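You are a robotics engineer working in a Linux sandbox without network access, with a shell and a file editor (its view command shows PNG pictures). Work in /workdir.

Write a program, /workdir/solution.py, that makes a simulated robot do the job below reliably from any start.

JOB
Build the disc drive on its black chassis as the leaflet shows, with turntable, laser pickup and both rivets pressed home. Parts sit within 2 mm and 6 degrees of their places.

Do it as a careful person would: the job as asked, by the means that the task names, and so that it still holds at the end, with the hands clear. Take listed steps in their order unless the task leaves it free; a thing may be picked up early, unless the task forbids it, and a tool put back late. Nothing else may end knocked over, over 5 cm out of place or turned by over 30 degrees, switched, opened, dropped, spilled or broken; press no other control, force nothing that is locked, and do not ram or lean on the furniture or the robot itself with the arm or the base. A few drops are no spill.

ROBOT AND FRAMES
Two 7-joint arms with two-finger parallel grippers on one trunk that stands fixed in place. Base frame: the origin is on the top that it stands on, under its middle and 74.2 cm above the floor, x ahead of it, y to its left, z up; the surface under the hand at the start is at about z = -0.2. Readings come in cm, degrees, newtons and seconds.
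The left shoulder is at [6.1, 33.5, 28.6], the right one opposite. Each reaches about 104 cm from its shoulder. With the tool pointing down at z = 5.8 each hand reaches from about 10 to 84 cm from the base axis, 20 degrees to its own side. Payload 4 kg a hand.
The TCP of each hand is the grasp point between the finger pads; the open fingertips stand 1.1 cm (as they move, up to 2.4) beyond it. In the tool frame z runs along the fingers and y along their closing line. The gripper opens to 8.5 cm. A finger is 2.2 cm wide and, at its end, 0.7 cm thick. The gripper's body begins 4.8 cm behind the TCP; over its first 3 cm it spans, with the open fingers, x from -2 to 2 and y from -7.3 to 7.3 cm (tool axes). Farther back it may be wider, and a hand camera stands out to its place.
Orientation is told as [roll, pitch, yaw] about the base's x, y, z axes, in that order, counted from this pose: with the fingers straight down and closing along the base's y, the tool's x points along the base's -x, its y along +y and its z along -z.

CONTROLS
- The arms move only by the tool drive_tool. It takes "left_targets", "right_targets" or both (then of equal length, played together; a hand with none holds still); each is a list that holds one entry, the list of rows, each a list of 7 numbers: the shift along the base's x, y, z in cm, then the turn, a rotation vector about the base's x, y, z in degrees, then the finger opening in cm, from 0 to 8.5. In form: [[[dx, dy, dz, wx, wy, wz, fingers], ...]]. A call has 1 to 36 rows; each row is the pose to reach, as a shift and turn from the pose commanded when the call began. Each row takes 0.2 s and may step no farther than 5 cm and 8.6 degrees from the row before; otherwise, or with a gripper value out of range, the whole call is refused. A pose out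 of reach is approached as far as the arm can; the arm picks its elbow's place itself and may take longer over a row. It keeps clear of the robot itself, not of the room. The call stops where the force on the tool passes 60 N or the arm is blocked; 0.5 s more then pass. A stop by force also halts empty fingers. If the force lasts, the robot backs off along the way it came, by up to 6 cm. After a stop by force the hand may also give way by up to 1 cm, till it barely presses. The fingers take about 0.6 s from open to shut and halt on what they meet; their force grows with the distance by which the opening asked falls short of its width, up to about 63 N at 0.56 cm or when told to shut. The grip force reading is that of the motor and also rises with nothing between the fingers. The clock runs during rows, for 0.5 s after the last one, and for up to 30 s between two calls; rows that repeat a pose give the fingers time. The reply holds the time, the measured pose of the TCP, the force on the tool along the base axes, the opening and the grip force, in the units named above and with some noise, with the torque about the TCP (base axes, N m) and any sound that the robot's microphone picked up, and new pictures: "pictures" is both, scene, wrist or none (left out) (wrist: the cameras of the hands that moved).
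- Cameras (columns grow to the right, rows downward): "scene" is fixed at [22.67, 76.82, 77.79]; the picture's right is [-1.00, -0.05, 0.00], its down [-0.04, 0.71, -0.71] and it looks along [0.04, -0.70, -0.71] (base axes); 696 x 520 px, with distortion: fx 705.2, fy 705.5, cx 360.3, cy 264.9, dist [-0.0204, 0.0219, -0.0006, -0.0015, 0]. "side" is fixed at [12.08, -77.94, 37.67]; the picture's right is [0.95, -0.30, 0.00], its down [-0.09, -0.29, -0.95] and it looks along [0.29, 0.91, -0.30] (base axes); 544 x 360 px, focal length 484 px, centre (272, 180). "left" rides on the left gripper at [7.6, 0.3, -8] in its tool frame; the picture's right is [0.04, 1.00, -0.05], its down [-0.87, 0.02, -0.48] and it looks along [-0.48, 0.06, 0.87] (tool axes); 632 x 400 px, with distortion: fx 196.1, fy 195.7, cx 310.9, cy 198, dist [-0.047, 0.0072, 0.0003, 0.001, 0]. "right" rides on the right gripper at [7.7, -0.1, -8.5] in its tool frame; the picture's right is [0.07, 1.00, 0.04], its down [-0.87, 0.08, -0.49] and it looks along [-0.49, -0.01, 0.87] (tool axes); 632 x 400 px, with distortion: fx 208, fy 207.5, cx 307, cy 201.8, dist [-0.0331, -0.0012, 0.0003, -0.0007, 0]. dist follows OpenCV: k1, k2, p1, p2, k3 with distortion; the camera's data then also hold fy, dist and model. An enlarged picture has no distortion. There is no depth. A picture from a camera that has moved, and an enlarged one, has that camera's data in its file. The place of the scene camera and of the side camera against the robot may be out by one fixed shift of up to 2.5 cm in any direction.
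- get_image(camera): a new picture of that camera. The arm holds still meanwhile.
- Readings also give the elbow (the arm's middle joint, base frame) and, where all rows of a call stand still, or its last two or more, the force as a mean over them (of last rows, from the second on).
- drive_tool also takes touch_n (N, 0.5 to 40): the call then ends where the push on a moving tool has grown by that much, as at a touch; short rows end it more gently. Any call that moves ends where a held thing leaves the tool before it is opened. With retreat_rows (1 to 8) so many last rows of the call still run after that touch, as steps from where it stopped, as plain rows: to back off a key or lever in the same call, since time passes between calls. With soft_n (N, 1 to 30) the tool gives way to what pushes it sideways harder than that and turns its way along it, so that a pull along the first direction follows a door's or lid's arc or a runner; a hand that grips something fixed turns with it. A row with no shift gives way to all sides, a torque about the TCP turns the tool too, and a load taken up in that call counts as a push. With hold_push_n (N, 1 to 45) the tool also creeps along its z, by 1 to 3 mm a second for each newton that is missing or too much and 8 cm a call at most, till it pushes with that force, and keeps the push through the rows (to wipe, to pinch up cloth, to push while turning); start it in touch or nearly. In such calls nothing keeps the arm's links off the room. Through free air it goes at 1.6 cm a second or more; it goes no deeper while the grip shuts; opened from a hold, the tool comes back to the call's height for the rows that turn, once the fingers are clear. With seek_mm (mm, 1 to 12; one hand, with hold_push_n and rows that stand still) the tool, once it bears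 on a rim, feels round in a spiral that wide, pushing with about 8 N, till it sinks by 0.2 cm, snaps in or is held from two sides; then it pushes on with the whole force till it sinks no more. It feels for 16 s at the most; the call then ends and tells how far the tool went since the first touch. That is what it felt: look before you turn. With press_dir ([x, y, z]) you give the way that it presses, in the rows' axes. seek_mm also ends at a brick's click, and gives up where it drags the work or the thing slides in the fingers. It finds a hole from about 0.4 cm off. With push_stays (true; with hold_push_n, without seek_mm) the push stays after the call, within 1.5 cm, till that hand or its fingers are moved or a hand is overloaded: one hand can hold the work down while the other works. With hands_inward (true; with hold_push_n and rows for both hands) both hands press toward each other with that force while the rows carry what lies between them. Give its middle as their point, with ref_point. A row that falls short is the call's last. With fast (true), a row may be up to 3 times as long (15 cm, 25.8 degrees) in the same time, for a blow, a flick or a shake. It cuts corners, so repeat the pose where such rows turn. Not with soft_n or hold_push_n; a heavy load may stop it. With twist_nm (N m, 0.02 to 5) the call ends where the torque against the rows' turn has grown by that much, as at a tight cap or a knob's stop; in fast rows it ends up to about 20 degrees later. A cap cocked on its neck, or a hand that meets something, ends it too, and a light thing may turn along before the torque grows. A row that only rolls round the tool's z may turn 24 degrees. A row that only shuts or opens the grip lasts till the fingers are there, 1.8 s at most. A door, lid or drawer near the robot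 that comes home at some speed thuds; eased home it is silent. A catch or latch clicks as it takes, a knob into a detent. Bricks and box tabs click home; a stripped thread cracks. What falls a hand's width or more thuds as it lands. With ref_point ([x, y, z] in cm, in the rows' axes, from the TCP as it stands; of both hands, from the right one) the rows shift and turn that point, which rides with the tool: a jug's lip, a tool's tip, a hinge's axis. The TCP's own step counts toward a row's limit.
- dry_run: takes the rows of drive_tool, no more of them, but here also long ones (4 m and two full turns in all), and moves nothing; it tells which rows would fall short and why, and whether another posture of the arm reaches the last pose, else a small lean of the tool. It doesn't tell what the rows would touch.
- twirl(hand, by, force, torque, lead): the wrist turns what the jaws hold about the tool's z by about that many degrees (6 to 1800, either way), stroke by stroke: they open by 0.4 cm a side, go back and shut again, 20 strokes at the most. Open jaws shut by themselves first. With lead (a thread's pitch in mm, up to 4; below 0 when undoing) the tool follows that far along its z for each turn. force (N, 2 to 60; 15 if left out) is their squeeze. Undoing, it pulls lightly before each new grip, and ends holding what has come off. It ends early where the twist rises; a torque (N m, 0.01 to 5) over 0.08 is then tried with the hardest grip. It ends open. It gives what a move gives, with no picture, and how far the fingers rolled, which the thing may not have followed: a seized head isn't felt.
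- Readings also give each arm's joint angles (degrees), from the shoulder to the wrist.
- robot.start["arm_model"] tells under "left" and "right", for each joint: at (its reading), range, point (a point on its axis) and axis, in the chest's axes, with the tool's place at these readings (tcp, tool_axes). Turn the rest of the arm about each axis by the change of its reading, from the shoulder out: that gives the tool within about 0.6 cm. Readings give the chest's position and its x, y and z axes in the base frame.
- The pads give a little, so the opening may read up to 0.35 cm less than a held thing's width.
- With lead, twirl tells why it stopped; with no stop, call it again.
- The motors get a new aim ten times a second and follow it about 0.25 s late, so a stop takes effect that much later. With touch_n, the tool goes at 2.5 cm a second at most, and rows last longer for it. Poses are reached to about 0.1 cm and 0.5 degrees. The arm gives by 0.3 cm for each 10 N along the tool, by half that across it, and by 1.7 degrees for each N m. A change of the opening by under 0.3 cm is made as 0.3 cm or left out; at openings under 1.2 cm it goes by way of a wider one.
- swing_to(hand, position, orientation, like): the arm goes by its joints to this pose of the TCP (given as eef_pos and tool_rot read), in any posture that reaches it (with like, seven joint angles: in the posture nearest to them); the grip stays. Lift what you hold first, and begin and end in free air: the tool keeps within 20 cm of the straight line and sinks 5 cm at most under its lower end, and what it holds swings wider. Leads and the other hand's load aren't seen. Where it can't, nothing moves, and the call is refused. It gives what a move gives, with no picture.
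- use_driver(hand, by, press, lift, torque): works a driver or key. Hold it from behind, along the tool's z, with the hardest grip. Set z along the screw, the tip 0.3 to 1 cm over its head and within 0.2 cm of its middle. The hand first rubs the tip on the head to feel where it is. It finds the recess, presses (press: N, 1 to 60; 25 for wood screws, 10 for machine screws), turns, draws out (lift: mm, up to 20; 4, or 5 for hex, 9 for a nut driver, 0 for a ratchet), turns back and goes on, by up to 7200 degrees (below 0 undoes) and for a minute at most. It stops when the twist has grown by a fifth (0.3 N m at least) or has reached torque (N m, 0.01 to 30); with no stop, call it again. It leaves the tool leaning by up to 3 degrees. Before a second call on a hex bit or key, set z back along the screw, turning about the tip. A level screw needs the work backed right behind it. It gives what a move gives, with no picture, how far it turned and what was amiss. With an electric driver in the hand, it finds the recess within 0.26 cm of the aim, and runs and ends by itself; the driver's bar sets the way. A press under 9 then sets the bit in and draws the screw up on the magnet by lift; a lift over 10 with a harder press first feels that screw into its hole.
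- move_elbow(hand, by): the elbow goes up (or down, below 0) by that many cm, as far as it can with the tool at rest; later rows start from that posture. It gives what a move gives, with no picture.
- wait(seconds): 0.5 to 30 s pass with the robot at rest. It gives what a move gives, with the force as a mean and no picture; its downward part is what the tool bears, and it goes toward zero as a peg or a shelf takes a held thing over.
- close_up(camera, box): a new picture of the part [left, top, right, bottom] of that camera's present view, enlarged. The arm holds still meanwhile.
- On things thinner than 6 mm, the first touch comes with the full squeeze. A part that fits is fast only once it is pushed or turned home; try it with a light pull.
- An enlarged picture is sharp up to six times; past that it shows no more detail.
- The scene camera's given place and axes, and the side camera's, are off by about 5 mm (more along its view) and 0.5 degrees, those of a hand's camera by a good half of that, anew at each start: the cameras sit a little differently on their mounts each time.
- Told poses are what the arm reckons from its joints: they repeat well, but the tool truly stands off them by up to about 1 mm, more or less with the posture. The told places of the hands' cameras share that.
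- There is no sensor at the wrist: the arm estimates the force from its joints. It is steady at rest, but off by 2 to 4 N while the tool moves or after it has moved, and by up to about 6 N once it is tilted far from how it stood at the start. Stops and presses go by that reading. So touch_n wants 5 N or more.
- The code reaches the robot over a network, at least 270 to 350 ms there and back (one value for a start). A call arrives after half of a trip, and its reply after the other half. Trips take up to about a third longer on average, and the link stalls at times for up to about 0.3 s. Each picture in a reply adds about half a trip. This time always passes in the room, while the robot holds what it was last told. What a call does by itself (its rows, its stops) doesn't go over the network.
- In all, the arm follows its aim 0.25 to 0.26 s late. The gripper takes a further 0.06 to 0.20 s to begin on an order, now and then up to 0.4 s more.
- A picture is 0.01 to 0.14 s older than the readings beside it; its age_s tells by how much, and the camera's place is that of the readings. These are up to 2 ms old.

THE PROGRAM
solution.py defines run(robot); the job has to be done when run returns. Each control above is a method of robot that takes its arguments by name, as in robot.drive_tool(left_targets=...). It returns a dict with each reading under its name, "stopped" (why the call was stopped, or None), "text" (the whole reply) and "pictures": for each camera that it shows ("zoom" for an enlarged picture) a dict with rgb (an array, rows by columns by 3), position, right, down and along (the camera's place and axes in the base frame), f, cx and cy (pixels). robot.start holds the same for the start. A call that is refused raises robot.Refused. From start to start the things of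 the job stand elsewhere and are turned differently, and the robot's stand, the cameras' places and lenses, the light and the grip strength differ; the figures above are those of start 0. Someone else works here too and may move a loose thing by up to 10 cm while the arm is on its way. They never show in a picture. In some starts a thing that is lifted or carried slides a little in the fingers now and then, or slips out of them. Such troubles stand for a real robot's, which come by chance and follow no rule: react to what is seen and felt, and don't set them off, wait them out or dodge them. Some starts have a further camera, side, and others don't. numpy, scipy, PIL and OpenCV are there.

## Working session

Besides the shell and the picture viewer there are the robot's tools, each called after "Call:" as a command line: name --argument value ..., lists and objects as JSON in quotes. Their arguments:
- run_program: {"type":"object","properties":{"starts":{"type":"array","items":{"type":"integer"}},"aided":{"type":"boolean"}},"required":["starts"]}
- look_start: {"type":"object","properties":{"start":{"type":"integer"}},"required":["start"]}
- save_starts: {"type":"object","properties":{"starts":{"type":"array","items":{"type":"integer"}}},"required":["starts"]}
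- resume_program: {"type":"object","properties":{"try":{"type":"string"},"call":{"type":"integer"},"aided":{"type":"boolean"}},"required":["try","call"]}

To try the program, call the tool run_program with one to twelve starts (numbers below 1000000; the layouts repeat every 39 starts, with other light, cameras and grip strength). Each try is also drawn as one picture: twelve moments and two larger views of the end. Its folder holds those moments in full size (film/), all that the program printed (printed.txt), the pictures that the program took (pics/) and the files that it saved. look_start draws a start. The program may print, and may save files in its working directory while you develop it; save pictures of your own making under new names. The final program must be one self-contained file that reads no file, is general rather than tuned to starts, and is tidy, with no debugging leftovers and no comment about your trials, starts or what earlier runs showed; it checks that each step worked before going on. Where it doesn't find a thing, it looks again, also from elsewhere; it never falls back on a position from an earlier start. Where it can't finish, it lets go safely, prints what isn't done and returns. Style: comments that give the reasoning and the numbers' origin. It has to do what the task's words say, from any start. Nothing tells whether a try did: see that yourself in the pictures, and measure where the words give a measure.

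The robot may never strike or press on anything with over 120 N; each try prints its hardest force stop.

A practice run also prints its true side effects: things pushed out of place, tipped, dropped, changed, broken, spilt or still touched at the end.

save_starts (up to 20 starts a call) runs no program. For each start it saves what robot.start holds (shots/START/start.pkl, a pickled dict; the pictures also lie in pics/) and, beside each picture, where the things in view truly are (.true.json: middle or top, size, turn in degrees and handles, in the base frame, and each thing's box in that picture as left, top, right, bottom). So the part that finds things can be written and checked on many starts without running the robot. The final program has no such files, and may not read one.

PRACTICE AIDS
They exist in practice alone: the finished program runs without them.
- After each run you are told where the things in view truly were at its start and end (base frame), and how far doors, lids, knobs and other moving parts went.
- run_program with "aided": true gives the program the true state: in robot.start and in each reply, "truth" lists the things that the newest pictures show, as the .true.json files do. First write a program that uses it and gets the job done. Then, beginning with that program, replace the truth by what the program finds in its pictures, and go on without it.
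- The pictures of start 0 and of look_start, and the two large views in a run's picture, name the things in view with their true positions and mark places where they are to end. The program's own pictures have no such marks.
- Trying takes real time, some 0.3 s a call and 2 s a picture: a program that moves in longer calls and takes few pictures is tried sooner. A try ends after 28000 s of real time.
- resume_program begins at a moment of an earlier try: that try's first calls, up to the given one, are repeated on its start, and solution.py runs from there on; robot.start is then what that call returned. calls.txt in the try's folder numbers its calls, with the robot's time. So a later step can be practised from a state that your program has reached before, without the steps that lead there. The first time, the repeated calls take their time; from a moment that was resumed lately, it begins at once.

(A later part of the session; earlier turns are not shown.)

```bash
cd /workdir && cat dev/src/40_arm.py dev/src/50_room.py dev/src/60_setup.py
```

```text
# ------------------------------------------------------------------------------------------------
# The hand and the arm
# ------------------------------------------------------------------------------------------------

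DOWN = np.diag([-1.0, 1, -1, 1])                # the tool's axes at zero roll, pitch and yaw
UPPER_ARM, FOREARM, WRIST = 42.08, 31.44, 30.95  # between the joints of arm_model, and on to the TCP
PAD_WIDTH, PAD_THICK, WIDEST = 2.2, 0.72, 8.5
HIGH = 36.0     # a TCP height at which the fingers pass over the leaflet, the tallest thing about
SIGHT = unit(np.array([0, -0.27, 1]))           # where in a camera's view things are best looked at
# The pale sides of the shut pads, in the tool frame. They show how the camera really sits on the hand.
PLATES = Shape(0.06).box((1.09, 1.1), (0.09, 0.565), (-1.21, 2.22)).box((1.09, 1.1), (-0.565, -0.09), (-1.21, 2.22))


class Trouble(Exception):
    """A step didn't go as planned."""


def fingertip(opening):
    """How far the tips stand beyond the TCP: they swing on 5.7 cm links, from 2.4 shut to 1.1 open."""
    return 2.4 + 5.7 * (np.sqrt(1 - (opening / 11.4 - 0.103) ** 2) - 1)


def hand_shape(opening):
    """The hand as far as it blocks its own camera's view, drawn a little large."""
    shape, gap, tip = Shape(1), opening / 2, fingertip(opening)
    for side in (-1, 1):
        for half, ys, zs in ((1.22, (-0.12, 0.7), (tip - 3.8, tip + 0.05)), (0.9, (0, 1.5), (tip - 4, tip - 0.7)),
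                             (1.5, (0, 3.3), (-9, tip - 3.6)), (2.1, (-1.0, 1.5), (-8, tip - 3.75))):
            shape.box((-half, half), side * (gap + np.array(ys)), zs)
    return shape.box((-2, 2), (-4, 4), (-12, -4.8))


def hand_balls(opening, camera):
    """The hand and wrist as balls (x, y, z, radius) in the tool frame, for keeping clear of things."""
    gap, tip = opening / 2, fingertip(opening)
    knuckle = np.array([5.5, -6.35]) + opening / WIDEST * np.array([0.7, -2.35])
    r = PAD_THICK / 2
    finger = [(x, gap + r, tip - z, r) for x in (-0.74, -0.25, 0.25, 0.74) for z in (r, 0.9, 1.5, 2.3, 3.2)]
    finger += [(x, gap + y, tip, 0) for x in (-1.1, 1.1) for y in (0, PAD_THICK)]
    finger += [(x, gap + 0.92, tip - z, 0.55) for x in (-0.3, 0.3) for z in (1.4, 2.1, 2.9)]
    finger += [(x, gap + 0.75, tip - 4.45, 0.7) for x in (-1.35, -0.45, 0.45, 1.35)]
    finger += [(x, gap / 2 + 1.05, tip / 2 - 6.1, 1.0) for x in (-1.1, 1.1)]
    finger += [(x, gap + 2.55, tip - 5.1, 0.8) for x in (-0.7, 0.7)]
    finger += [(0, gap + 1.6, tip - 4.2, 0.95), (0, *knuckle, 1.5),
               (0, *(knuckle + (gap + 2.55, tip - 5.1)) / 2, 1.5)]
    balls = [(x, side * y, z, r) for side in (-1, 1) for x, y, z, r in finger]
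    balls += [(x, y, z, 3.4) for x in (-1.5, 1.5) for y in (-1.5, 1.5) for z in (-9.7, -12.5)]
    balls += [(0, 0, -7.5, 2.7), (0, 0, -15.5, 5), (0, 0, -19, 5.2), (0, 0, -24, 5.8), (0, 0, -30, 7)]
    balls += [(*apply(camera, (0, 0, -1.2)), 3.3), (5, 0, -12, 2.5), *[(5.3, y, -17, 3) for y in (-3, 0, 3)]]
    return np.array(balls)


def skin(body):
    """Some points of a body, as balls without a radius."""
    return np.pad(body.world(body.shape.points[::8]), ((0, 0), (0, 1)))


class Arm:
    def __init__(self, robot, side):
        self.robot, self.side = robot, side
        start = robot.start
        model = start['arm_model'][side]
        self.shoulder = np.add(start['chest position'], (*model['point'][0][:2], model['point'][1][2]))
        out = turn(np.sign(self.shoulder[1]) * 45 * Z)     # parked, it points away from the work
        self.park = shift(self.shoulder * (1, 1, 0)) @ out @ shift((46, 0, HIGH)) @ turn(180 * Z) @ DOWN
        self.roll_sense = np.sign(model['axis'][6][2])    # how the last joint's reading follows the yaw
        self.snaps = 0              # how many push fits have been heard to go home
        self.note(start)
        self.command, self.readings = self.pose, 1
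        self.opening = WIDEST       # as asked for; width is as measured
        self.held = None            # the body in the fingers, in the tool frame
        self.lens = start['pictures'].get(side) or robot.get_image(camera=side)['pictures'][side]
        self.told_mount = inv(self.pose) @ camera_pose(self.lens)
        self.mount = self.told_mount
        self.gains = np.ones(3)     # the camera's white balance

    def note(self, reply):
        self.reply = reply
        self.snaps += 'snap' in str(reply.get('heard'))
        self.pose = shift(reply[self.side + '_eef_pos'])
        self.pose[:3, :3] = Rotation.from_euler('xyz', reply[self.side + '_tool_rot'], degrees=True).as_matrix()
        self.pose = self.pose @ DOWN
        self.width = reply[self.side + '_width']
        self.grip = reply[self.side + '_gripper_force']
        self.force = np.array(reply[self.side + '_force'])
        self.joints = np.array(reply[self.side + '_joint angles'])
        self.elbow = np.array(reply[self.side + '_elbow'])

    @property
    def holding(self):
        return self.grip > 0.8 and self.width > 0.3

    @property
    def load(self):
        """The held body in the base frame."""
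        return self.held.at(self.pose @ self.held.pose)

    def near(self, pose, cm, degrees):
        miss = change(self.pose, pose)
        return norm(miss[:3]) < cm and norm(miss[3:]) < degrees

    # Reach

    def wrist(self, poses):
        return poses[..., :3, 3] - WRIST * poses[..., :3, 2]

    def high_elbow(self, poses):
        """Where the elbow is for these tool poses when it stands as high as it can."""
        out = self.wrist(poses) - self.shoulder
        far, along = norm(out)[..., None], unit(out)
        ahead = (UPPER_ARM ** 2 - FOREARM ** 2 + far ** 2) / (2 * far)
        rise = np.sqrt(np.maximum(UPPER_ARM ** 2 - ahead ** 2, 0))
        return self.shoulder + ahead * along + rise * unit(Z - along * along[..., 2:])

    def slack(self, poses):
        """By how many degrees the joints stay inside their ranges at these poses, with a high elbow.

        The wrist is also kept from lying straight or bending backward, and the upper arm from standing
        upright: there the joints may flip over into a posture that has its stops in the way.
        """
        wrist, elbow, pointing = self.wrist(poses), self.high_elbow(poses), poses[..., :3, 2]
        out, forearm = wrist - self.shoulder, unit(wrist - elbow)
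        bend = np.degrees(np.arccos(np.clip((norm(out) ** 2 - UPPER_ARM ** 2 - FOREARM ** 2)
                                            / (2 * UPPER_ARM * FOREARM), -1, 1)))
        hinge = np.cross(forearm, pointing)
        pitch = angle(forearm, pointing)
        return np.min([145 - bend, (bend - 8) / 3, 117 - pitch, pitch - 8,
                       (120 - angle(hinge, np.cross(Z, out))) / 2,
                       (168 - angle(hinge, -poses[..., :3, 1])) / 2,
                       86 - angle(elbow - self.shoulder, out * (1, 1, 0)),
                       norm(out[..., :2]) - 15], axis=0)

    def coordinates(self, poses):
        """Tool poses as distance and bearing from the shoulder, height, lean and yaw. The yaw counts on
        from the middle of the last joint's range. So an even change from one such set to another goes
        round the arm's base, and never through that joint's stop."""
        R, out = poses @ DOWN, poses[..., :2, 3] - self.shoulder[:2]
        middle = heading(self.wrist(poses) - self.shoulder) + 180
        lean = swing(Z, R[..., :3, 2])
        yaw = np.degrees(np.arctan2(R[..., 1, 0] - R[..., 0, 1], R[..., 0, 0] + R[..., 1, 1]))
        return np.stack([norm(out), heading(out), R[..., 2, 3], lean[..., 0], lean[..., 1], middle + wrap(yaw - middle)], -1)

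    def pose_at(self, c):
        position = self.shoulder * (1, 1, 0) + apply(turn(c[1] * Z), (c[0], 0, c[2]))
        return shift(position) @ turn((c[3], c[4], 0)) @ turn(c[5] * Z) @ DOWN

    def effort(self, goal, start=None):
        """Roughly the seconds that a move takes; a degree of bearing is about a cm."""
        d = self.coordinates(goal) - self.coordinates(self.pose if start is None else start)
        return norm(d[..., :3]) / 25 + (norm(d[..., 3:5]) + abs(d[..., 5])) / 60

    def steps(self, corners, cm, degrees):
        """Poses from one set of coordinates to the next, no farther apart than cm and degrees."""
        poses = []
        for a, b in zip(corners, corners[1:]):
            d = b - a
            length = norm(d[:3] * (1, np.radians(max(a[0], b[0])), 1))
            n = int(max(length / cm, (norm(d[3:5]) + abs(d[5])) / degrees)) + 1
            poses += [self.pose_at(a + d * (i + 1) / n) for i in range(n)]
        return np.array(poses)

    # Controls

    def drive(self, poses, **options):
        """Runs through these poses; tells why it stopped early, if it did.

        Rows count from the commanded pose, which isn't told. Each move ends some 0.05 cm off it, so it is
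        followed by a running mean of the readings, and taken from them afresh after a stop.
        """
        for first in range(0, len(poses), 36):
            batch = poses[first:first + 36]
            rows = [[*map(float, change(self.command, pose)), float(self.opening)] for pose in batch]
            self.note(self.robot.drive_tool(**{self.side + '_targets': [rows]}, **options))
            sound = not self.reply['stopped'] and self.near(batch[-1], 0.3, 1.5)
            self.readings = min(self.readings + 1, 5) if sound else 1
            self.command = moved(batch[-1], *np.split(change(batch[-1], self.pose) / self.readings, 2))
            if self.reply['stopped']:
                return self.reply['stopped']
        return None

    def straight(self, pose, cm=4.0, **options):
        d = change(self.command, pose)
        n = int(max(norm(d[:3]) / cm, norm(d[3:]) / 8)) + 1
        return self.drive([moved(self.command, *np.split(d * (i + 1) / n, 2)) for i in range(n)], **options)

    def settle(self, pose, within):
        """Goes to a pose close by, and corrects till the readings show it no farther aside than this."""
        for _ in range(5):
            self.straight(pose, 0.6)
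            if norm(change(self.pose, pose)[:2]) < within:
                break

    def fingers(self, opening):
        self.opening = float(np.clip(opening, 0, WIDEST))
        self.note(self.robot.drive_tool(**{self.side + '_targets': [[[0, 0, 0, 0, 0, 0, self.opening]]]}))

    def raise_elbow(self, allowed=1.3):
        """The elbow drifts sideways as the tool turns, while slack() counts on a high one."""
        sag = self.high_elbow(self.pose)[2] - self.elbow[2]
        if sag > allowed:
            self.note(self.robot.move_elbow(hand=self.side, by=float(sag + 1)))

    def reach_out(self, radius, spin=0):
        """Takes the hand up high, to this distance from the shoulder's upright axis."""
        out = unit((self.pose[:3, 3] - self.shoulder)[:2])
        goal = np.r_[self.shoulder[:2] + radius * out, HIGH]
        self.straight(moved(self.pose, goal - self.pose[:3, 3], spin * Z))

    def unflip(self):
        """With its second joint below zero the shoulder is flipped, and soon meets a stop. It comes
        right if the elbow goes round by the side to behind the shoulder, and from there over the top."""
        for _ in range(3):
            if self.joints[1] > 0:
                break
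            if self.high_elbow(self.pose)[2] - self.elbow[2] < 3:
                self.note(self.robot.move_elbow(hand=self.side, by=-4.0))
            self.reach_out(22)
            self.raise_elbow(0.2)
            self.reach_out(44)

    def limber_up(self):
        """Gets from the start posture, whose last joint is near a stop, to the kind that slack() counts on."""
        self.straight(moved(self.pose, (HIGH - self.pose[2, 3]) * Z))
        self.reach_out(44, -0.5 * self.joints[6] * self.roll_sense)
        self.unflip()
        self.raise_elbow()

    def look(self, point, radius):
        """An enlarged picture that shows at least radius round a point."""
        told = self.pose @ self.told_mount
        zoom = close_up(self.robot, self.side, self.lens, told, point, radius)
        self.pose = camera_pose(zoom) @ inv(self.told_mount)    # told to more digits than tool_rot
        rgb = np.clip(zoom['rgb'] * self.gains, 0, 255).astype(np.uint8)
        k = min(1.0, FINE * apply(inv(told), point)[2] / zoom['f'])
        return Picture(cv2.resize(rgb, None, fx=k, fy=k, interpolation=cv2.INTER_AREA), self.pose @ self.mount, k * zoom['f'],
                       (k * zoom['cx'] - 0.5, k * zoom['cy'] - 0.5), [Body(hand_shape(self.width), self.pose)])


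def camera_pose(data):
    u, _, v = np.linalg.svd(np.c_[data['right'], data['down'], data['along']])
    T = shift(data['position'])
    T[:3, :3] = u @ v
    return T


def close_up(robot, name, lens, camera, point, radius):
    """Asks a camera for the part of its view round a point, enlarged six times at most."""
    p = apply(inv(camera), point)
    size = np.array(lens['rgb'].shape[1::-1])
    if p[2] < 0.4 * norm(p):
        raise Trouble('the %s camera faces away from what it should see' % name)
    xy = p[:2] / p[2]
    k1, k2 = lens['dist'][:2] if 'dist' in lens else (0, 0)
    middle = lens['f'] * xy * (1 + k1 * (xy @ xy) + k2 * (xy @ xy) ** 2) + (lens['cx'], lens['cy'])
    half = size / 2 * np.clip(2 * radius * lens['f'] / p[2] * np.hypot(1, xy[1]) / size[1], 1 / 6, 1)
    middle = np.clip(middle, half, size - half)
    box = [int(v) for v in np.rint(np.r_[middle - half, middle + half])]
    return robot.close_up(camera=name, box=box)['pictures']['zoom']


# ------------------------------------------------------------------------------------------------
# Getting about
# ------------------------------------------------------------------------------------------------

class Room:
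    """What stands round the hands, and the moves that keep clear of it. One arm works at a time."""

    def __init__(self, robot):
        self.arms = Arm(robot, 'right'), Arm(robot, 'left')
        self.arm = self.arms[0]     # the one at work
        stands = Shape(5).turned([(6.5, -1), (6.5, 22)])    # the mast's foot between the arms
        for arm in self.arms:
            x, y = arm.shoulder[:2]
            stands.turned([(5.2, -1), (5.2, 20), (9, 20), (9, 70)], (x, y))     # with the room that a shoulder needs
            stands.box((x - 5.2, x + 5.2), (y - 5.2, y + 5.2), (-1, 1.5))
        self.things = {'stands': Body(stands, np.eye(4))}    # by name; parts by their Part
        self.table = HIGH - 14      # till the top has been looked at, the hands stay well above it

    def clearances(self, balls, poses, without=None, far=2.5):
        """For each pose and each ball, how far it stays from everything, up to far."""
        centres = balls[:, :3] @ poses[:, :3, :3].transpose(0, 2, 1) + poses[:, None, :3, 3]
        gaps = centres[..., 2] - self.table - balls[:, 3]
        for name, body in self.things.items():
            near = norm(centres - body.middle) - balls[:, 3] < body.radius + far
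            if name is not without and near.any():
                radii = np.broadcast_to(balls[:, 3], near.shape)[near]
                gaps[near] = np.minimum(gaps[near], body.distance(centres[near], radii + far) - radii)
        return np.minimum(gaps, far)

    def space(self, points, without):
        """How far these points lie from everything but the ground."""
        return np.min([body.distance(points) for name, body in self.things.items() if name not in (without, 'board')], 0)

    def bulk(self, arm):
        """The balls of a hand as it is now, and as it will be once its fingers have moved."""
        return np.r_[hand_balls(arm.width, arm.mount), skin(arm.held) if arm.held else hand_balls(arm.opening, arm.mount)]

    def route(self, arm, start, goal, balls, without=None):
        """The corners of the shortest clear way between two poses, or None. It may rise at the start,
        come down at the end, and go by one pose between them at which the arm is at ease."""
        ends = np.array([start, goal])
        a, b = arm.coordinates(ends)
        end_gaps, slack = self.clearances(balls, ends, without).min(1), min(arm.slack(ends).min(), 1) - 1

        @functools.cache
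        def clear(*leg):
            poses = arm.steps(np.array(leg), 1.2, 4)
            if arm.slack(poses).min() < slack:
                return False
            # The arm cuts corners at speed, so it gets 1.5 cm, except where it leaves or nears an end.
            away = norm(poses[:, None, :3, 3] - ends[:, :3, 3])
            aside = norm(poses[:, None, :2, 3] - ends[:, :2, 3])
            wanted = np.minimum(1.5, (np.minimum(end_gaps - 0.15, 0.4) + 0.25 * aside + 0.02 * away).min(1))
            return (self.clearances(balls, poses, without, far=1.6).min(1) >= wanted).all()

        firsts, lasts = ([end + (0, 0, up, 0, 0, 0) for up in (0, 3, 7, 13, 22)] for end in (a, b))
        vias = [[np.r_[radius, c[1], z, 0, 0, c[5]]] for c in np.linspace(a, b, 5)
                for radius in (38, 47, 56) for z in (16, 26, HIGH)]
        ways = [np.array([a, first, *via, last, b]) for first, via, last in itertools.product(firsts, [[]] + vias, lasts)]
        for corners in sorted(ways, key=lambda way: norm(np.diff(way[:, :3], axis=0)).sum() + 10 * len(way)):
            if all(clear(tuple(p), tuple(q)) for p, q in zip(corners, corners[1:])):
                return corners
        return None

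    def follow(self, arm, corners):
        """Drives along a route. Each corner is held for a row, and the elbow is put right after
        every 100 degrees of turning."""
        poses = []
        for leg in zip(corners, corners[1:]):
            if norm(leg[1] - leg[0]) > 0.02:
                poses += poses[-1:] + list(arm.steps(leg, 4.7, 8.1))
        while poses:
            count = next((i for i, pose in enumerate(poses) if norm(change(arm.pose, pose)[3:]) > 100), len(poses))
            stop = arm.drive(poses[:count])
            if stop:
                raise Trouble('the %s hand stopped on its way: %s' % (arm.side, stop))
            arm.raise_elbow()
            if count == len(poses) or not arm.near(poses[count - 1], 1, 4):
                return
            poses = poses[count - 1:]

    def travel(self, arm, goal):
        if arm is not self.arm:
            self.park()
            self.arm = arm
        for _ in range(3):
            corners = self.route(arm, arm.command, goal, self.bulk(arm))
            if corners is None:
                break
            self.follow(arm, corners)
            if arm.near(goal, 0.5, 2.5):
                return
        raise Trouble('the %s hand found no way to its goal' % arm.side)

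    def park(self):
        self.travel(self.arm, self.arm.park)
        self.arm.unflip()

    def view_from(self, point, distance, arms=None, toward=None, unlike=(), spin=None):
        """Takes a hand to the handiest free pose from which its camera sees a point.

        The fingers fill the lower half of the picture, so the point is put 15 degrees above its middle.
        toward is the wanted direction of view; without it the tool points down, or else leans a little.
        unlike lists places of the camera to keep away from; spin is the wanted turn of the last joint.
        """
        choices = []
        for arm in arms or self.arms:
            sight = arm.mount[:3, :3] @ SIGHT
            poses = []
            leans = [np.zeros(3)] + [22 * turn(a * Z)[:3, 0] for a in range(0, 360, 90)] * (toward is None)
            for lean, yaw in itertools.product(leans, range(0, 360, 30)):
                pose = turn(lean) @ turn(yaw * Z) @ DOWN
                if toward is not None:
                    pose = turn(swing(pose[:3, :3] @ sight, toward)) @ pose
                poses.append(moved(pose, point - pose[:3, :3] @ (arm.mount[:3, 3] + distance * sight)))
            poses = np.array(poses)
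            arm.opening = WIDEST
            for pose in poses[(arm.slack(poses) > 5) & (self.clearances(self.bulk(arm), poses).min(1) > 1.5)]:
                eye = apply(pose, arm.mount[:3, 3])
                novelty = min([angle(eye - point, other - point) for other in unlike] + [22])
                cost = arm.effort(pose) + 4 * (arm is not self.arm) + 0.12 * angle(eye - point, Z) - 0.5 * novelty
                if spin is not None:
                    c = arm.coordinates(pose)
                    cost += 0.1 * abs(c[5] - c[1] - 180 - spin) + 0.3 * norm(c[3:5])
                choices.append((cost, arm, pose))
        for _, arm, pose in sorted(choices, key=lambda choice: choice[0])[:6]:
            if self.route(arm, arm.command, pose, self.bulk(arm)) is not None:
                return self.travel(arm, pose)
        raise Trouble('no hand can get its camera there')

    def in_view(self, point, distance):
        """Whether the camera at work has a good view of a point as it stands."""
        camera = self.arm.pose @ self.arm.mount
        p = apply(inv(camera), point)
        return (0.75 < norm(p) / distance < 1.2 and angle(camera[:3, 3] - point, Z) < 30
                and (abs(unit(p) - SIGHT)[:2] < (0.42, 0.15)).all())

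    def see(self, point, radius, subject=None):
        """A picture from the hand at work that knows which things, but for its subject, block the view."""
        picture = self.arm.look(point, radius)
        picture.blockers += [body for name, body in self.things.items()
                             if name != subject and (name == 'chassis' or name in PARTS)]
        return picture

    def see_part(self, part, body):
        return self.see(body.middle, min(body.radius + 1.5, 6), part)


# ------------------------------------------------------------------------------------------------
# Setting up: the chassis, the cameras' mounts and the leaflet
# ------------------------------------------------------------------------------------------------

def find_chassis(room):
    """Looks over the top ahead of the robot, then to its sides. One picture can't tell size from
    distance, so for now the chassis is taken to lie on a board on a top at z = -0.3."""
    for y in (-8, 25, -40, 5):
        point = np.array([33, y, BOARD_THICK - 0.3])
        room.view_from(point, 52)
        picture = room.see(point, 26)
        view = picture.facing(point, 40, 3.5, Z)
        _, body = max((slide(view, Body(CHASSIS, shift(point) @ turn(yaw * Z), size), 28)
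                       for yaw in range(0, 180, 4) for size in np.arange(0.88, 1.13, 0.03)), key=lambda entry: entry[0])
        found = best_of(locate(picture, body.at(body.pose @ turn(yaw * Z)), 1.5, 7) for yaw in (0, 180))
        if found.match > 0.4 and found.score > 100:
            return found.body.scaled((picture.eye[2] - point[2]) / (picture.eye[2] - found.body.pose[2, 3]), picture.eye)
    raise Trouble('the chassis is nowhere to be seen')


def sight_pads(arm):
    """Where the middle of the shut pads' pale sides is in the camera's own frame."""
    arm.fingers(0)
    for _ in range(3):
        picture = arm.look(apply(arm.pose, np.mean(PLATES.bounds, 0)), 2.4)
        picture.blockers = []
        plates = Body(PLATES, arm.pose)
        normal = arm.pose[:3, 0]
        _, plates = slide(picture.facing(plates.middle, 3.8, 25, normal), plates, 1.5, normal)
        found = fit([picture], plates, (0.5, 0.5, 0.5, 0.3, 0.3, 0.3), 0.15)
        if found.match > 0.4:
            return apply(inv(picture.camera), found.body.middle)
        arm.straight(moved(arm.pose, turned=-20 * np.sign(arm.joints[6]) * arm.roll_sense * Z))    # other light
    raise Trouble("the %s camera doesn't show the fingers" % arm.side)


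def nudged(pose, x):
    return pose @ shift(x[:3]) @ turn(x[3:6])


def calibrate(room, arm, pads):
    """Finds how a camera really sits on its hand, along with the chassis's pose and size.

    They are right when views of the chassis from several sides agree and the pads show where they are.
    The black chassis also serves as a grey card for the camera's colour cast.
    """
    chassis, views, greys = room.things['chassis'], [], []
    # Views side by side give the size, turned and leaning ones the mount. The later ones are spares.
    for along, spin, lean in (-5, -50, 0), (5, -50, 0), (0, 60, 0), (0, 60, 0.5), (5, 0, 0), (-5, 0, 0), (0, -90, 0.3):
        if len(views) == 4:
            break
        toward = unit(lean * unit((chassis.middle - arm.shoulder) * (1, 1, 0)) - Z) if lean else None
        try:
            room.view_from(chassis.world((along, 0, 3)), 25, [arm], toward, spin=spin * np.sign(-arm.shoulder[1]))
        except Trouble:
            continue
        picture = room.see(chassis.middle, 9, 'chassis')
        found = locate(picture, chassis, 1.5, 11)
        if found.match > 0.45:
            views.append((arm.pose, found.body.at(inv(picture.camera) @ found.body.pose)))
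            greys.append(unit(picture.colour(picture.project(found.body.world(np.c_[3 * circle(40) + (3, 0), [FLOOR] * 40])))))
    if len(views) < 3:
        raise Trouble("the %s camera doesn't show the chassis clearly" % arm.side)

    def misfit(x):
        mount = nudged(arm.told_mount, x[7:])
        seen = [change(nudged(chassis.pose, x), tool @ mount @ body.scaled(x[6] / body.size, 0).pose) for tool, body in views]
        return np.r_[np.ravel(np.divide(seen, (0.03, 0.03, 0.03, 0.1, 0.1, 0.06))),      # how far views scatter
                     (apply(mount, pads) - np.mean(PLATES.bounds, 0)) / 0.03,
                     turn_of(nudged(chassis.pose, x) @ turn(-heading(chassis.pose[:3, 0]) * Z))[:2] / 0.1,    # it lies level
                     x[7:] / 0.35]                                                       # a mount's told error

    x = least_squares(misfit, np.r_[np.zeros(6), chassis.size, np.zeros(6)], loss='soft_l1', f_scale=2).x
    dbg('calibration', misfit(x), x[7:])
    arm.mount = nudged(arm.told_mount, x[7:])
    arm.gains = np.mean(greys, 0).max() / np.mean(greys, 0)
    lay_out(room, Body(CHASSIS, nudged(chassis.pose, x), x[6]))


def lay_out(room, chassis):
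    """Notes the chassis, and what goes with it: the board under it and the top under that."""
    pose = moved(chassis.pose, turned=swing(chassis.axis, Z))
    room.things.update(chassis=chassis.at(pose), board=Body(BOARD, pose, chassis.size),
                       block=Body(BLOCK, pose, chassis.size), outskirts=Body(OUTSKIRTS, pose))
    room.table = pose[2, 3] - BOARD_THICK * chassis.size


def behind_board(room):
    """The pose of a leaflet that leans back right behind the middle of the board."""
    board = room.things['board']
    return board.pose @ shift((0, BOARD.bounds[1][1] + 2, room.table - board.pose[2, 3])) @ turn(LEAFLET_LEAN * X)


def find_leaflet(room):
    """The leaflet topples at a touch. Unless it is found, the whole strip behind the board stays barred."""
    guess = Body(LEAFLET, behind_board(room))
    for distance, steepness in (45, 0.6), (38, 1.2), (48, 2):
        try:
            room.view_from(guess.middle, distance, toward=-unit(guess.axis + steepness * Z))
        except Trouble:
            continue
        picture = room.see(guess.middle, 28)
        view = picture.facing(guess.middle, 42, 3.5, guess.axis)
        _, body = max((slide(view, Body(LEAFLET, moved(guess.pose, turned=yaw * Z), size), 18, guess.axis)
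                       for yaw in range(-6, 7, 2) for size in np.arange(0.88, 1.13, 0.015)), key=lambda entry: entry[0])
        found = fit([picture], body, (2, 2, 2, 0.3, 0.3, 2), 0.6)
        if found.rim > 0.45 and found.score > 30:
            body = found.body.scaled((picture.eye[2] - room.table) / (picture.eye[2] - found.body.pose[2, 3]), picture.eye)
            room.things['leaflet'] = Body(LEAFLET_BULK, body.pose, body.size)
            return


def set_up(room):
    pads = {}
    for arm in reversed(room.arms):
        arm.limber_up()
        pads[arm] = sight_pads(arm)
        arm.opening = WIDEST
    room.arm = room.arms[1]
    room.park()
    room.arm = room.arms[0]
    lay_out(room, find_chassis(room))
    room.things['leaflet'] = Body(LEAFLET_STRIP, behind_board(room))
    for arm in sorted(room.arms, key=lambda arm: arm is not room.arm):
        calibrate(room, arm, pads[arm])
    find_leaflet(room)
```

```bash
cd /workdir && cat dev/src/70_survey.py dev/src/80_plan.py
```

```text
# ------------------------------------------------------------------------------------------------
# Finding the parts
# ------------------------------------------------------------------------------------------------

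# Middles of the pictures that cover the board and its surroundings, in the chassis's frame.
TILES = [(-27, 8), (-27, -13), (-9, -13), (-9, 8), (9, 8), (9, -13), (27, -13), (27, 8)]
MORE_TILES = [(x, y) for x in (-36, -18, 0, 18, 36) for y in (12, -3, -20)]


def convincing(found, part, picture):
    """Whether a Fit shows this part: enough of its outline is there, round the right colour.
    Grey tells little, so a grey part has to show more edges, unless its coloured mark shows."""
    if found.rim < 0.42:
        return False
    body = found.body
    picture = picture.facing(body.middle, 1.5 * body.radius, COARSE if part.shape.toothed else 15)
    _, pixels, _, outer = picture.outline(body)
    if outer.sum() < 8:
        return False
    middle = picture.project(body.middle)
    inside, outside = (picture.colour(middle + k * (pixels[outer] - middle)) for k in (0.75, 1.3))
    marked = part.mark and passes_for(picture.colour(picture.project(body.world(part.mark[1])) + 2 * circle(8)), part.mark[0])
    return (found.score > (12 if part.colour != 'grey' else 25 if marked else 45 * np.sqrt(part.shape.radius))
            and passes_for(inside, part.colour) and (part.colour != 'white' or inside.sum() > 1.1 * outside.sum()))


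def stood(body, level, eye):
    """A body slid along the line of sight from eye till it stands on this level."""
    sight = eye - body.middle
    return body.at(moved(body.pose, sight * (level - body.lowest) / sight[2]))


class Survey:
    """Keeps track of where the loose parts lie."""

    def __init__(self, room):
        self.room = room
        self.loose = list(PARTS)
        self.lost_at = {}
        self.size = room.things['chassis'].size

    def missing(self):
        return [part for part in self.loose if part not in self.room.things]

    def behind(self, picture, pixel):
        """Where a pixel's ray first meets a known thing, and that thing's name; None for the top."""
        points = picture.on_plane(pixel, np.outer(self.room.table + np.arange(10, -0.01, -0.1), Z))
        hits = [(np.argmax(inside), name) for name, body in self.room.things.items()
                if (inside := body.distance(points, 0.1) < 0.05).any()]
        index, name = min(hits, key=lambda hit: hit[0], default=(-1, None))
        return points[index], name

    def unclaimed(self, part, body, eye):
        """Whether a body that was seen from eye is more than a second sight of a known thing."""
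        points = body.middle + 0.7 * (body.world(body.shape.points[::5]) - body.middle)
        beyond = body.middle + 4 * unit(body.middle - eye)
        for name, other in self.room.things.items():
            if name in PARTS and (name.like(part) or name in self.loose) and other.hides(beyond[None], eye):
                return False
            if name != 'board' and (other.distance(points, 0.1) < 0).mean() > 0.3:
                return False
        return True

    def scan(self, point, radius, any_way=False):
        """Looks for the missing parts within radius of a point. With any_way they may also have fallen:
        on any face, and onto the assembly."""
        picture = self.room.see(point, radius + 1.5)
        per_cm = picture.pixels_per_cm(point)
        finds = []

        def look_for(parts, foot, reach):
            for i, part in enumerate(parts):
                if not any(part.like(other) for other in parts[:i]):
                    found = recognise(picture, part.shape, self.size, foot, reach, any_way)
                    if convincing(found, part, picture):
                        finds.append((found.score, part, stood(found.body, foot[2], picture.eye)))

        look_for([part for part in self.missing() if part.shape.radius > 4], point, radius)
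        for pixel in spots(picture, 0.6 * per_cm) + spots(picture, 1.5 * per_cm):
            foot, name = self.behind(picture, pixel)
            beside = any(body.hides(foot[None], picture.eye, 0.3) for body in picture.blockers)
            if norm(foot - point) > radius or name in ('leaflet', 'stands', *self.loose) or beside and not any_way:
                continue
            colour = picture.colour(pixel + 0.45 * per_cm * circle(16))
            look_for([part for part in self.missing() if part.shape.radius < 4
                      and (part.colour == 'grey' or passes_for(colour, part.colour))], foot, 1.2)
        # A hub can pass for a small part, so the fit that explains more takes a place first.
        for _, kind, body in sorted(finds, key=lambda find: -find[0]):
            part = next((part for part in self.missing() if part.like(kind)), None)
            if part and self.unclaimed(part, body, picture.eye):
                self.room.things[part] = body

    def sweep(self, points, radius, any_way=False, wanted=PARTS):
        """Scans round one point after another till none of the wanted parts is missing."""
        for point in points:
            if not set(wanted) & set(self.missing()):
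                return
            try:
                if not self.room.in_view(point, 3.2 * radius):
                    self.room.view_from(point, 3.2 * radius)
            except Trouble:
                continue
            self.scan(point, radius, any_way)

    def on_board(self, tiles):
        return [apply(self.room.things['board'].pose, (x, y, 0)) for x, y in tiles]

    def take_stock(self):
        """Finds all loose parts afresh."""
        for part in self.loose:
            self.room.things.pop(part, None)
        way = 1 if self.room.arm.side == 'left' else -1
        self.sweep(self.on_board(TILES[::way]), 14)
        self.sweep(self.on_board(MORE_TILES[::-way]), 12, any_way=True)

    def search(self, part):
        """Finds a part that has fallen or been moved, and its neighbours: first near where it last was,
        then everywhere."""
        if part in self.lost_at:
            foot = np.r_[self.lost_at[part][:2], self.room.things['board'].pose[2, 3]]
            for radius in 7, 13:
                self.sweep([foot], radius, True, self.lost_at)
            self.sweep(foot + np.c_[6 * circle(4), [0] * 4], 8, True, self.lost_at)
        if part in self.missing():
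            self.take_stock()
        if part in self.missing():
            raise Trouble('the %s is nowhere to be seen' % part.name)

    def lose(self, part, point):
        """Forgets where a part is; and those near it, which it or the fingers may have shifted."""
        things = self.room.things
        for other in self.loose:
            if other is part or other in things and things[other].distance(point[None])[0] < 4:
                things.pop(other, None)
                self.lost_at[other] = point

    def grounded(self, pictures, body, part):
        """Sets a body on the surface that it nearly lies on, and flat if it nearly is, or if nothing
        could prop it up. Pictures tell distance and tilt least well, and this takes that doubt out."""
        room, points = self.room, body.world(body.shape.points)
        board = room.things['board']
        over_board = np.mean(board.distance(points * (1, 1, 0) + room.table * Z) < 0.01)
        level = board.pose[2, 3] if over_board > 0.5 else room.table
        if (abs(room.things['chassis'].local(body.middle)[:2]) < (10.5, 6.5)).all():
            level += self.size * FLOOR
        propped = 0 < over_board < 0.75 or room.space(points, part).min() < 0.2
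        upright = swing(body.axis, np.sign(body.axis[2]) * Z)
        flat = norm(upright) < (13 / body.radius if propped else 15) and abs(body.lowest - level) < 0.6
        if flat:
            body = body.at(shift(body.middle) @ turn(upright) @ shift(-body.middle) @ body.pose)
        else:
            level = min(level, room.table, key=lambda level: abs(level - body.lowest))
            if abs(body.lowest - level) > 0.25:
                return body
        tilt = 0.02 if flat else 1
        return fit(pictures, stood(body, level, pictures[0].eye), (0.3, 0.3, 0.002, tilt, tilt, 3), 0.12).body

    def inspect(self, part):
        """Measures how a part lies, from close by and from two sides."""
        room = self.room
        if part in self.missing():
            self.search(part)
        body, pictures = room.things[part], []
        freedom = (0.7, 0.7, 0.7, *[20 / body.radius] * 3)
        while len(pictures) < 2:
            room.view_from(body.middle, 19 + body.radius, unlike=[picture.eye for picture in pictures])
            picture = room.see(body.middle, body.radius + 2.5, part)
            if pictures:
                found = triangulate(pictures[0], picture, body, freedom)
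            else:
                foot = picture.on_plane(picture.project(body.middle), body.lowest * Z)
                found = best_of([home_in([picture], body, freedom),
                                 recognise(picture, part.shape, self.size, foot, 2, part in self.lost_at)])
            pictures.append(picture)
            dbg('inspect', found.match, found.rim, found.score)
            if not convincing(found, part, pictures[0]):
                show(picture, found.body)
                self.lose(part, body.middle)
                raise Trouble("the %s isn't where it was" % part.name)
            body = found.body
        room.things[part] = self.grounded(pictures, body, part)
        return room.things[part]


# ------------------------------------------------------------------------------------------------
# Choosing a grip. Costs are on one rough scale, on which leaning the tool by 30 degrees costs 1.
# ------------------------------------------------------------------------------------------------

# Where a part may be let go: its poses and their costs, how far above them it may be released, from
# what height it is lowered, and how far the tool may lean for that.
Goals = collections.namedtuple('Goals', 'poses costs lifts hover lean')
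# Where the tool takes or leaves a part, and how far the fingers may open there.
Stance = collections.namedtuple('Stance', 'pose opening lift')
Plan = collections.namedtuple('Plan', 'cost arm width pick place')
FLATTEST = 81   # the lean at which the wrist comes down to the top
LIFT = 2.5      # how far a part is raised before it is carried off


def alike(body):
    """The poses in which a body looks as it does; a round one by steps, from that with a level y axis."""
    shape, middle = body.shape, shift(body.size * np.mean(body.shape.bounds, 0))
    turns = [np.eye(4)] + [middle @ turn(180 * (Y if shape.round else Z)) @ inv(middle)] * shape.twofold
    if shape.round:
        turns = [turn((heading(body.pose[2, :2]) + spin) * Z) @ T for T in turns for spin in range(0, 360, 15)]
    return body.pose @ np.array(turns)


def seat_goals(part, seat):
    """A part that is half way onto its pin drops, or can be pressed, the rest of the way.
    A leaning hand sees the seat poorly, so only a rivet, which can't be stood up first, is put in so."""
    poses, entry, leaning = alike(seat), seat.size * part.entry, part.shape is RIVET
    return Goals(poses, np.zeros(len(poses)), entry * 0.14 * np.arange(4 + leaning), entry + 1, FLATTEST if leaning else 32)


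def awkwardness(room, body):
    """What it would cost the arms to come at a resting body, leaning by up to 25 degrees toward its top."""
    tool = shift(body.middle + 4 * Z) @ turn((heading(body.axis) + 180) * Z) @ DOWN
    tool = moved(tool, turned=swing(Z, Z + 0.47 * body.axis))[None]
    return sum(min(posture_costs(arm, tool)[0], 5) + 5 * (room.clearances(hand_balls(0, arm.mount), tool).min() < 0)
               for arm in room.arms)


def resting_goals(room, part, body):
    """Open spots on either half of the board, for a part that can't go to its seat in one grip.
    It should come out nearer to upright; a rivet can't stand on its point, so it is laid on its side."""
    poses, costs = [], []
    for side in (-1, 1):
        grid = room.things['board'].world([(side * x, y, 0) for x in range(14, 25) for y in range(-11, 8)])
        space = room.space(grid, part)
        spot = grid[np.argmax(np.minimum(space, body.radius + 6) - 0.01 * norm(grid - grid.mean(0)))]
        if space.max() < body.radius + 0.5:
            continue
        for yaw, tilt, axis in itertools.product(range(0, 360, 30), range(-150, 181, 30), (Y,) if part.shape.round else (X, Y)):
            lying = body.at(turn(yaw * Z) @ turn(tilt * axis))
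            poses.append(moved(lying.pose, spot - (*lying.middle[:2], lying.lowest)))
            tilt = min(abs(tilt), 180 - abs(tilt)) if part.shape is DAMPER else abs(tilt)
            if part.shape is RIVET:
                costs.append(((tilt - 90) / 20) ** 2 + awkwardness(room, body.at(poses[-1])))
            else:
                costs.append(0.15 * tilt)
    return Goals(np.reshape(poses, (-1, 4, 4)), np.array(costs), (0, 0.3, 0.7), 1.7, FLATTEST)


def grips(hold, size, pitch):
    """Tool poses in a part's frame that take a hold, pitched about the closing line: (cost, pose).
    The less of the hold's length lies well on the pads, the more it costs."""
    frame = moved(hold.frame, (size - 1) * hold.frame[:3, 3]) @ turn(pitch * Y) @ DOWN
    line = np.outer(np.linspace(-0.48, 0.48, 25) * size * hold.length, hold.frame[:3, 2] @ frame[:3, :3])
    found = []
    for aside, depth in itertools.product(np.linspace(-0.84, 0.84, 9), np.arange(0.1, 1.35, 0.1)):
        contact = size * hold.length * np.mean((abs(line[:, 0] + aside) < PAD_WIDTH / 2 - 0.08) & (line[:, 2] < depth - 0.12))
        if contact > 0.28:
            found.append((hold.cost + 2 / contact + abs(aside) + 0.1 / depth,
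                          frame @ shift((-aside, 0, depth - fingertip(size * hold.width)))))
    return found


def posture_costs(arm, tools, flattest=FLATTEST):
    """The cost of leaning the tool and of nearing a joint's stop, at each pose and on the way up from it."""
    lean = angle(tools[:, :3, 2], -Z)
    slack = np.minimum(arm.slack(tools), arm.slack(shift(6 * Z) @ tools))
    return np.where((lean < flattest) & (slack > 2), (lean / 30) ** 2 + 0.2 * np.maximum(15 - slack, 0), np.inf)


def stances(room, arm, part, width, tools, costs, lifts=(0,)):
    """Adds the cost of a tight spot to that of each tool pose, and gives each its Stance. To gain
    room the fingers may open less, or stay higher."""
    shut = hand_balls(width, arm.mount)

    def tightness(todo, spare, lift):
        balls = np.r_[hand_balls(width + spare, arm.mount), shut[shut[:, 2] > fingertip(width) - 0.5]]
        gaps = room.clearances(balls, shift(lift * Z) @ tools[todo], part, far=0.3).min(1)
        return np.where(gaps > 0.06, 60 * (0.3 - gaps) ** 2, np.inf)

    totals, chosen = np.full(len(tools), np.inf), {}
    free = np.flatnonzero(costs < np.inf)
    free = free[tightness(free, 0.5, max(lifts)) < np.inf]
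    for extra, spare, lift in sorted((6 * lift + 3 * (1 - spare), spare, lift) for spare in (1, 0.5) for lift in lifts):
        todo = free[costs[free] + extra < np.minimum(totals[free], totals.min(initial=np.inf) + 1)]
        if len(todo):
            for i, total in zip(todo, costs[todo] + extra + tightness(todo, spare, lift)):
                if total < totals[i]:
                    totals[i], chosen[i] = total, Stance(tools[i], width + spare, lift)
    return totals, chosen


def poised(tool):
    """The pose from which the fingers come down on a part: above it, and along the pads' faces."""
    closing = tool[:3, 1]
    return moved(tool, 2.2 * unit(Z - closing * closing[2]))


def plan_move(room, part, goals, whim=0.0):
    """The cheapest Plan to take a part from where it lies to one of the goals in one grip, or None.

    Grips are tried in the order of what they cost at least. whim shakes up that order after a failure.
    """
    body, choices, dice = room.things[part], [], np.random.default_rng()
    lying = alike(body)
    handicap = {arm: 1.5 * (arm is not room.arm) + 3 * whim * dice.random() for arm in room.arms}
    # Few grips fit both between a lying rivet and the board and between its head and the bridge.
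    pitches = range(0, 181, 6) if part.shape is RIVET else range(0 if part.shape.round else -165, 181, 15)
    for hold, pitch in itertools.product(part.holds, pitches):
        family = grips(hold, body.size, pitch)
        for arm, flip in itertools.product(room.arms, (np.eye(4), turn(180 * Z)) if family else ()):
            picks, places = lying @ family[0][1] @ flip, goals.poses @ family[0][1] @ flip
            pairs = ((posture_costs(arm, picks) + 0.2 * arm.effort(picks) + whim * dice.random(len(picks)))[:, None]
                     + posture_costs(arm, places, goals.lean) + goals.costs + 0.4 * arm.effort(places, picks[:, None]) + handicap[arm])
            least = pairs.min(initial=np.inf)
            choices += [(least + cost, cost, pairs, arm, body.size * hold.width, grip @ flip) for cost, grip in family]
    best = Plan(np.inf, *[None] * 4)
    for least, cost, pairs, arm, width, grip in sorted(choices, key=lambda choice: choice[0]):
        if least >= best.cost - 0.7:
            break
        balls = hand_balls(width + 0.4, arm.mount)
        if (body.distance(apply(body.pose @ grip, balls[:, :3])) - balls[:, 3]).min() < 0.12:
            continue
        costs = np.where(pairs + cost < best.cost, pairs + cost, np.inf)
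        totals, picks = stances(room, arm, part, width, lying @ grip, costs.min(1))
        i = totals.argmin()
        if totals[i] >= best.cost:
            continue
        totals, places = stances(room, arm, part, width, goals.poses @ grip, costs[i] - costs[i].min() + totals[i], goals.lifts)
        j = totals.argmin()
        if totals[j] >= best.cost:
            continue
        # A way that is barred for one grip is barred for its whole family, which shares pairs.
        if room.route(arm, arm.command, poised(picks[i].pose), hand_balls(picks[i].opening, arm.mount)) is None:
            pairs[i] = np.inf
        elif room.route(arm, moved(picks[i].pose, LIFT * Z), moved(places[j].pose, goals.hover * Z),
                        np.r_[balls, skin(body.at(inv(grip)))], part) is None:
            pairs[i, j] = np.inf
        else:
            best = Plan(totals[j], arm, width, picks[i], places[j])
    return best if best.arm else None


def plan_nudge(room, part):
    """A level push that takes a hemmed-in part out into the open: (arm, opening, start, end), or None.
    The inside of one finger pushes; where there is room, the other keeps the part from rolling on."""
    body, choices = room.things[part], []
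    for way, stroke in itertools.product(np.pad(circle(24), ((0, 0), (0, 1))), (2, 4, 6, 9)):
        path = np.array([shift(far * way) for far in np.arange(0, stroke + 0.1, 0.5)])
        gaps = room.clearances(skin(body), shift(0.3 * Z) @ path, part).min(1)
        before, after = room.space(body.middle + np.outer((0, stroke), way), part) - body.radius
        if gaps.min() < min(gaps[0], 0) - 0.15 or after < min(before + 0.5, 2):
            continue
        extent = (body.world(body.shape.points) - body.middle) @ way
        openings = min(np.ptp(extent) + 0.7, WIDEST), WIDEST
        for arm, opening, aside, yaw in itertools.product(room.arms, openings, (0, -0.45, 0.45, -0.9, 0.9), (-90, 90)):
            place = np.r_[body.middle[:2], body.lowest + 0.3 + fingertip(opening)] + (extent.min() - 0.3 + opening / 2) * way
            tools = path @ shift(place) @ turn((heading(way) + yaw) * Z) @ DOWN @ shift(aside * X)
            cost = 0.2 * stroke - 2 * min(after, 3) + 2 * abs(aside) + 0.3 * opening + posture_costs(arm, tools[[0, -1]]).sum()
            choices.append((cost, arm, opening, tools))
    for cost, arm, opening, tools in sorted(choices, key=lambda choice: choice[0]):
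        balls = hand_balls(opening, arm.mount)
        if (cost < np.inf and room.clearances(balls, tools, part, far=0.3).min() > 0.08
                and room.route(arm, arm.command, poised(tools[0]), balls) is not None):
            return arm, opening, tools[0], tools[-1]
    return None


def plan_release(room, part, width, goals):
    """The best Stance in which to leave the part that the hand at work holds, or None."""
    arm = room.arm
    tools = goals.poses @ inv(arm.held.pose)
    costs = posture_costs(arm, tools) + goals.costs + arm.effort(tools)
    totals, places = stances(room, arm, part, width, tools, costs, goals.lifts)
    return places[totals.argmin()] if places else None
```

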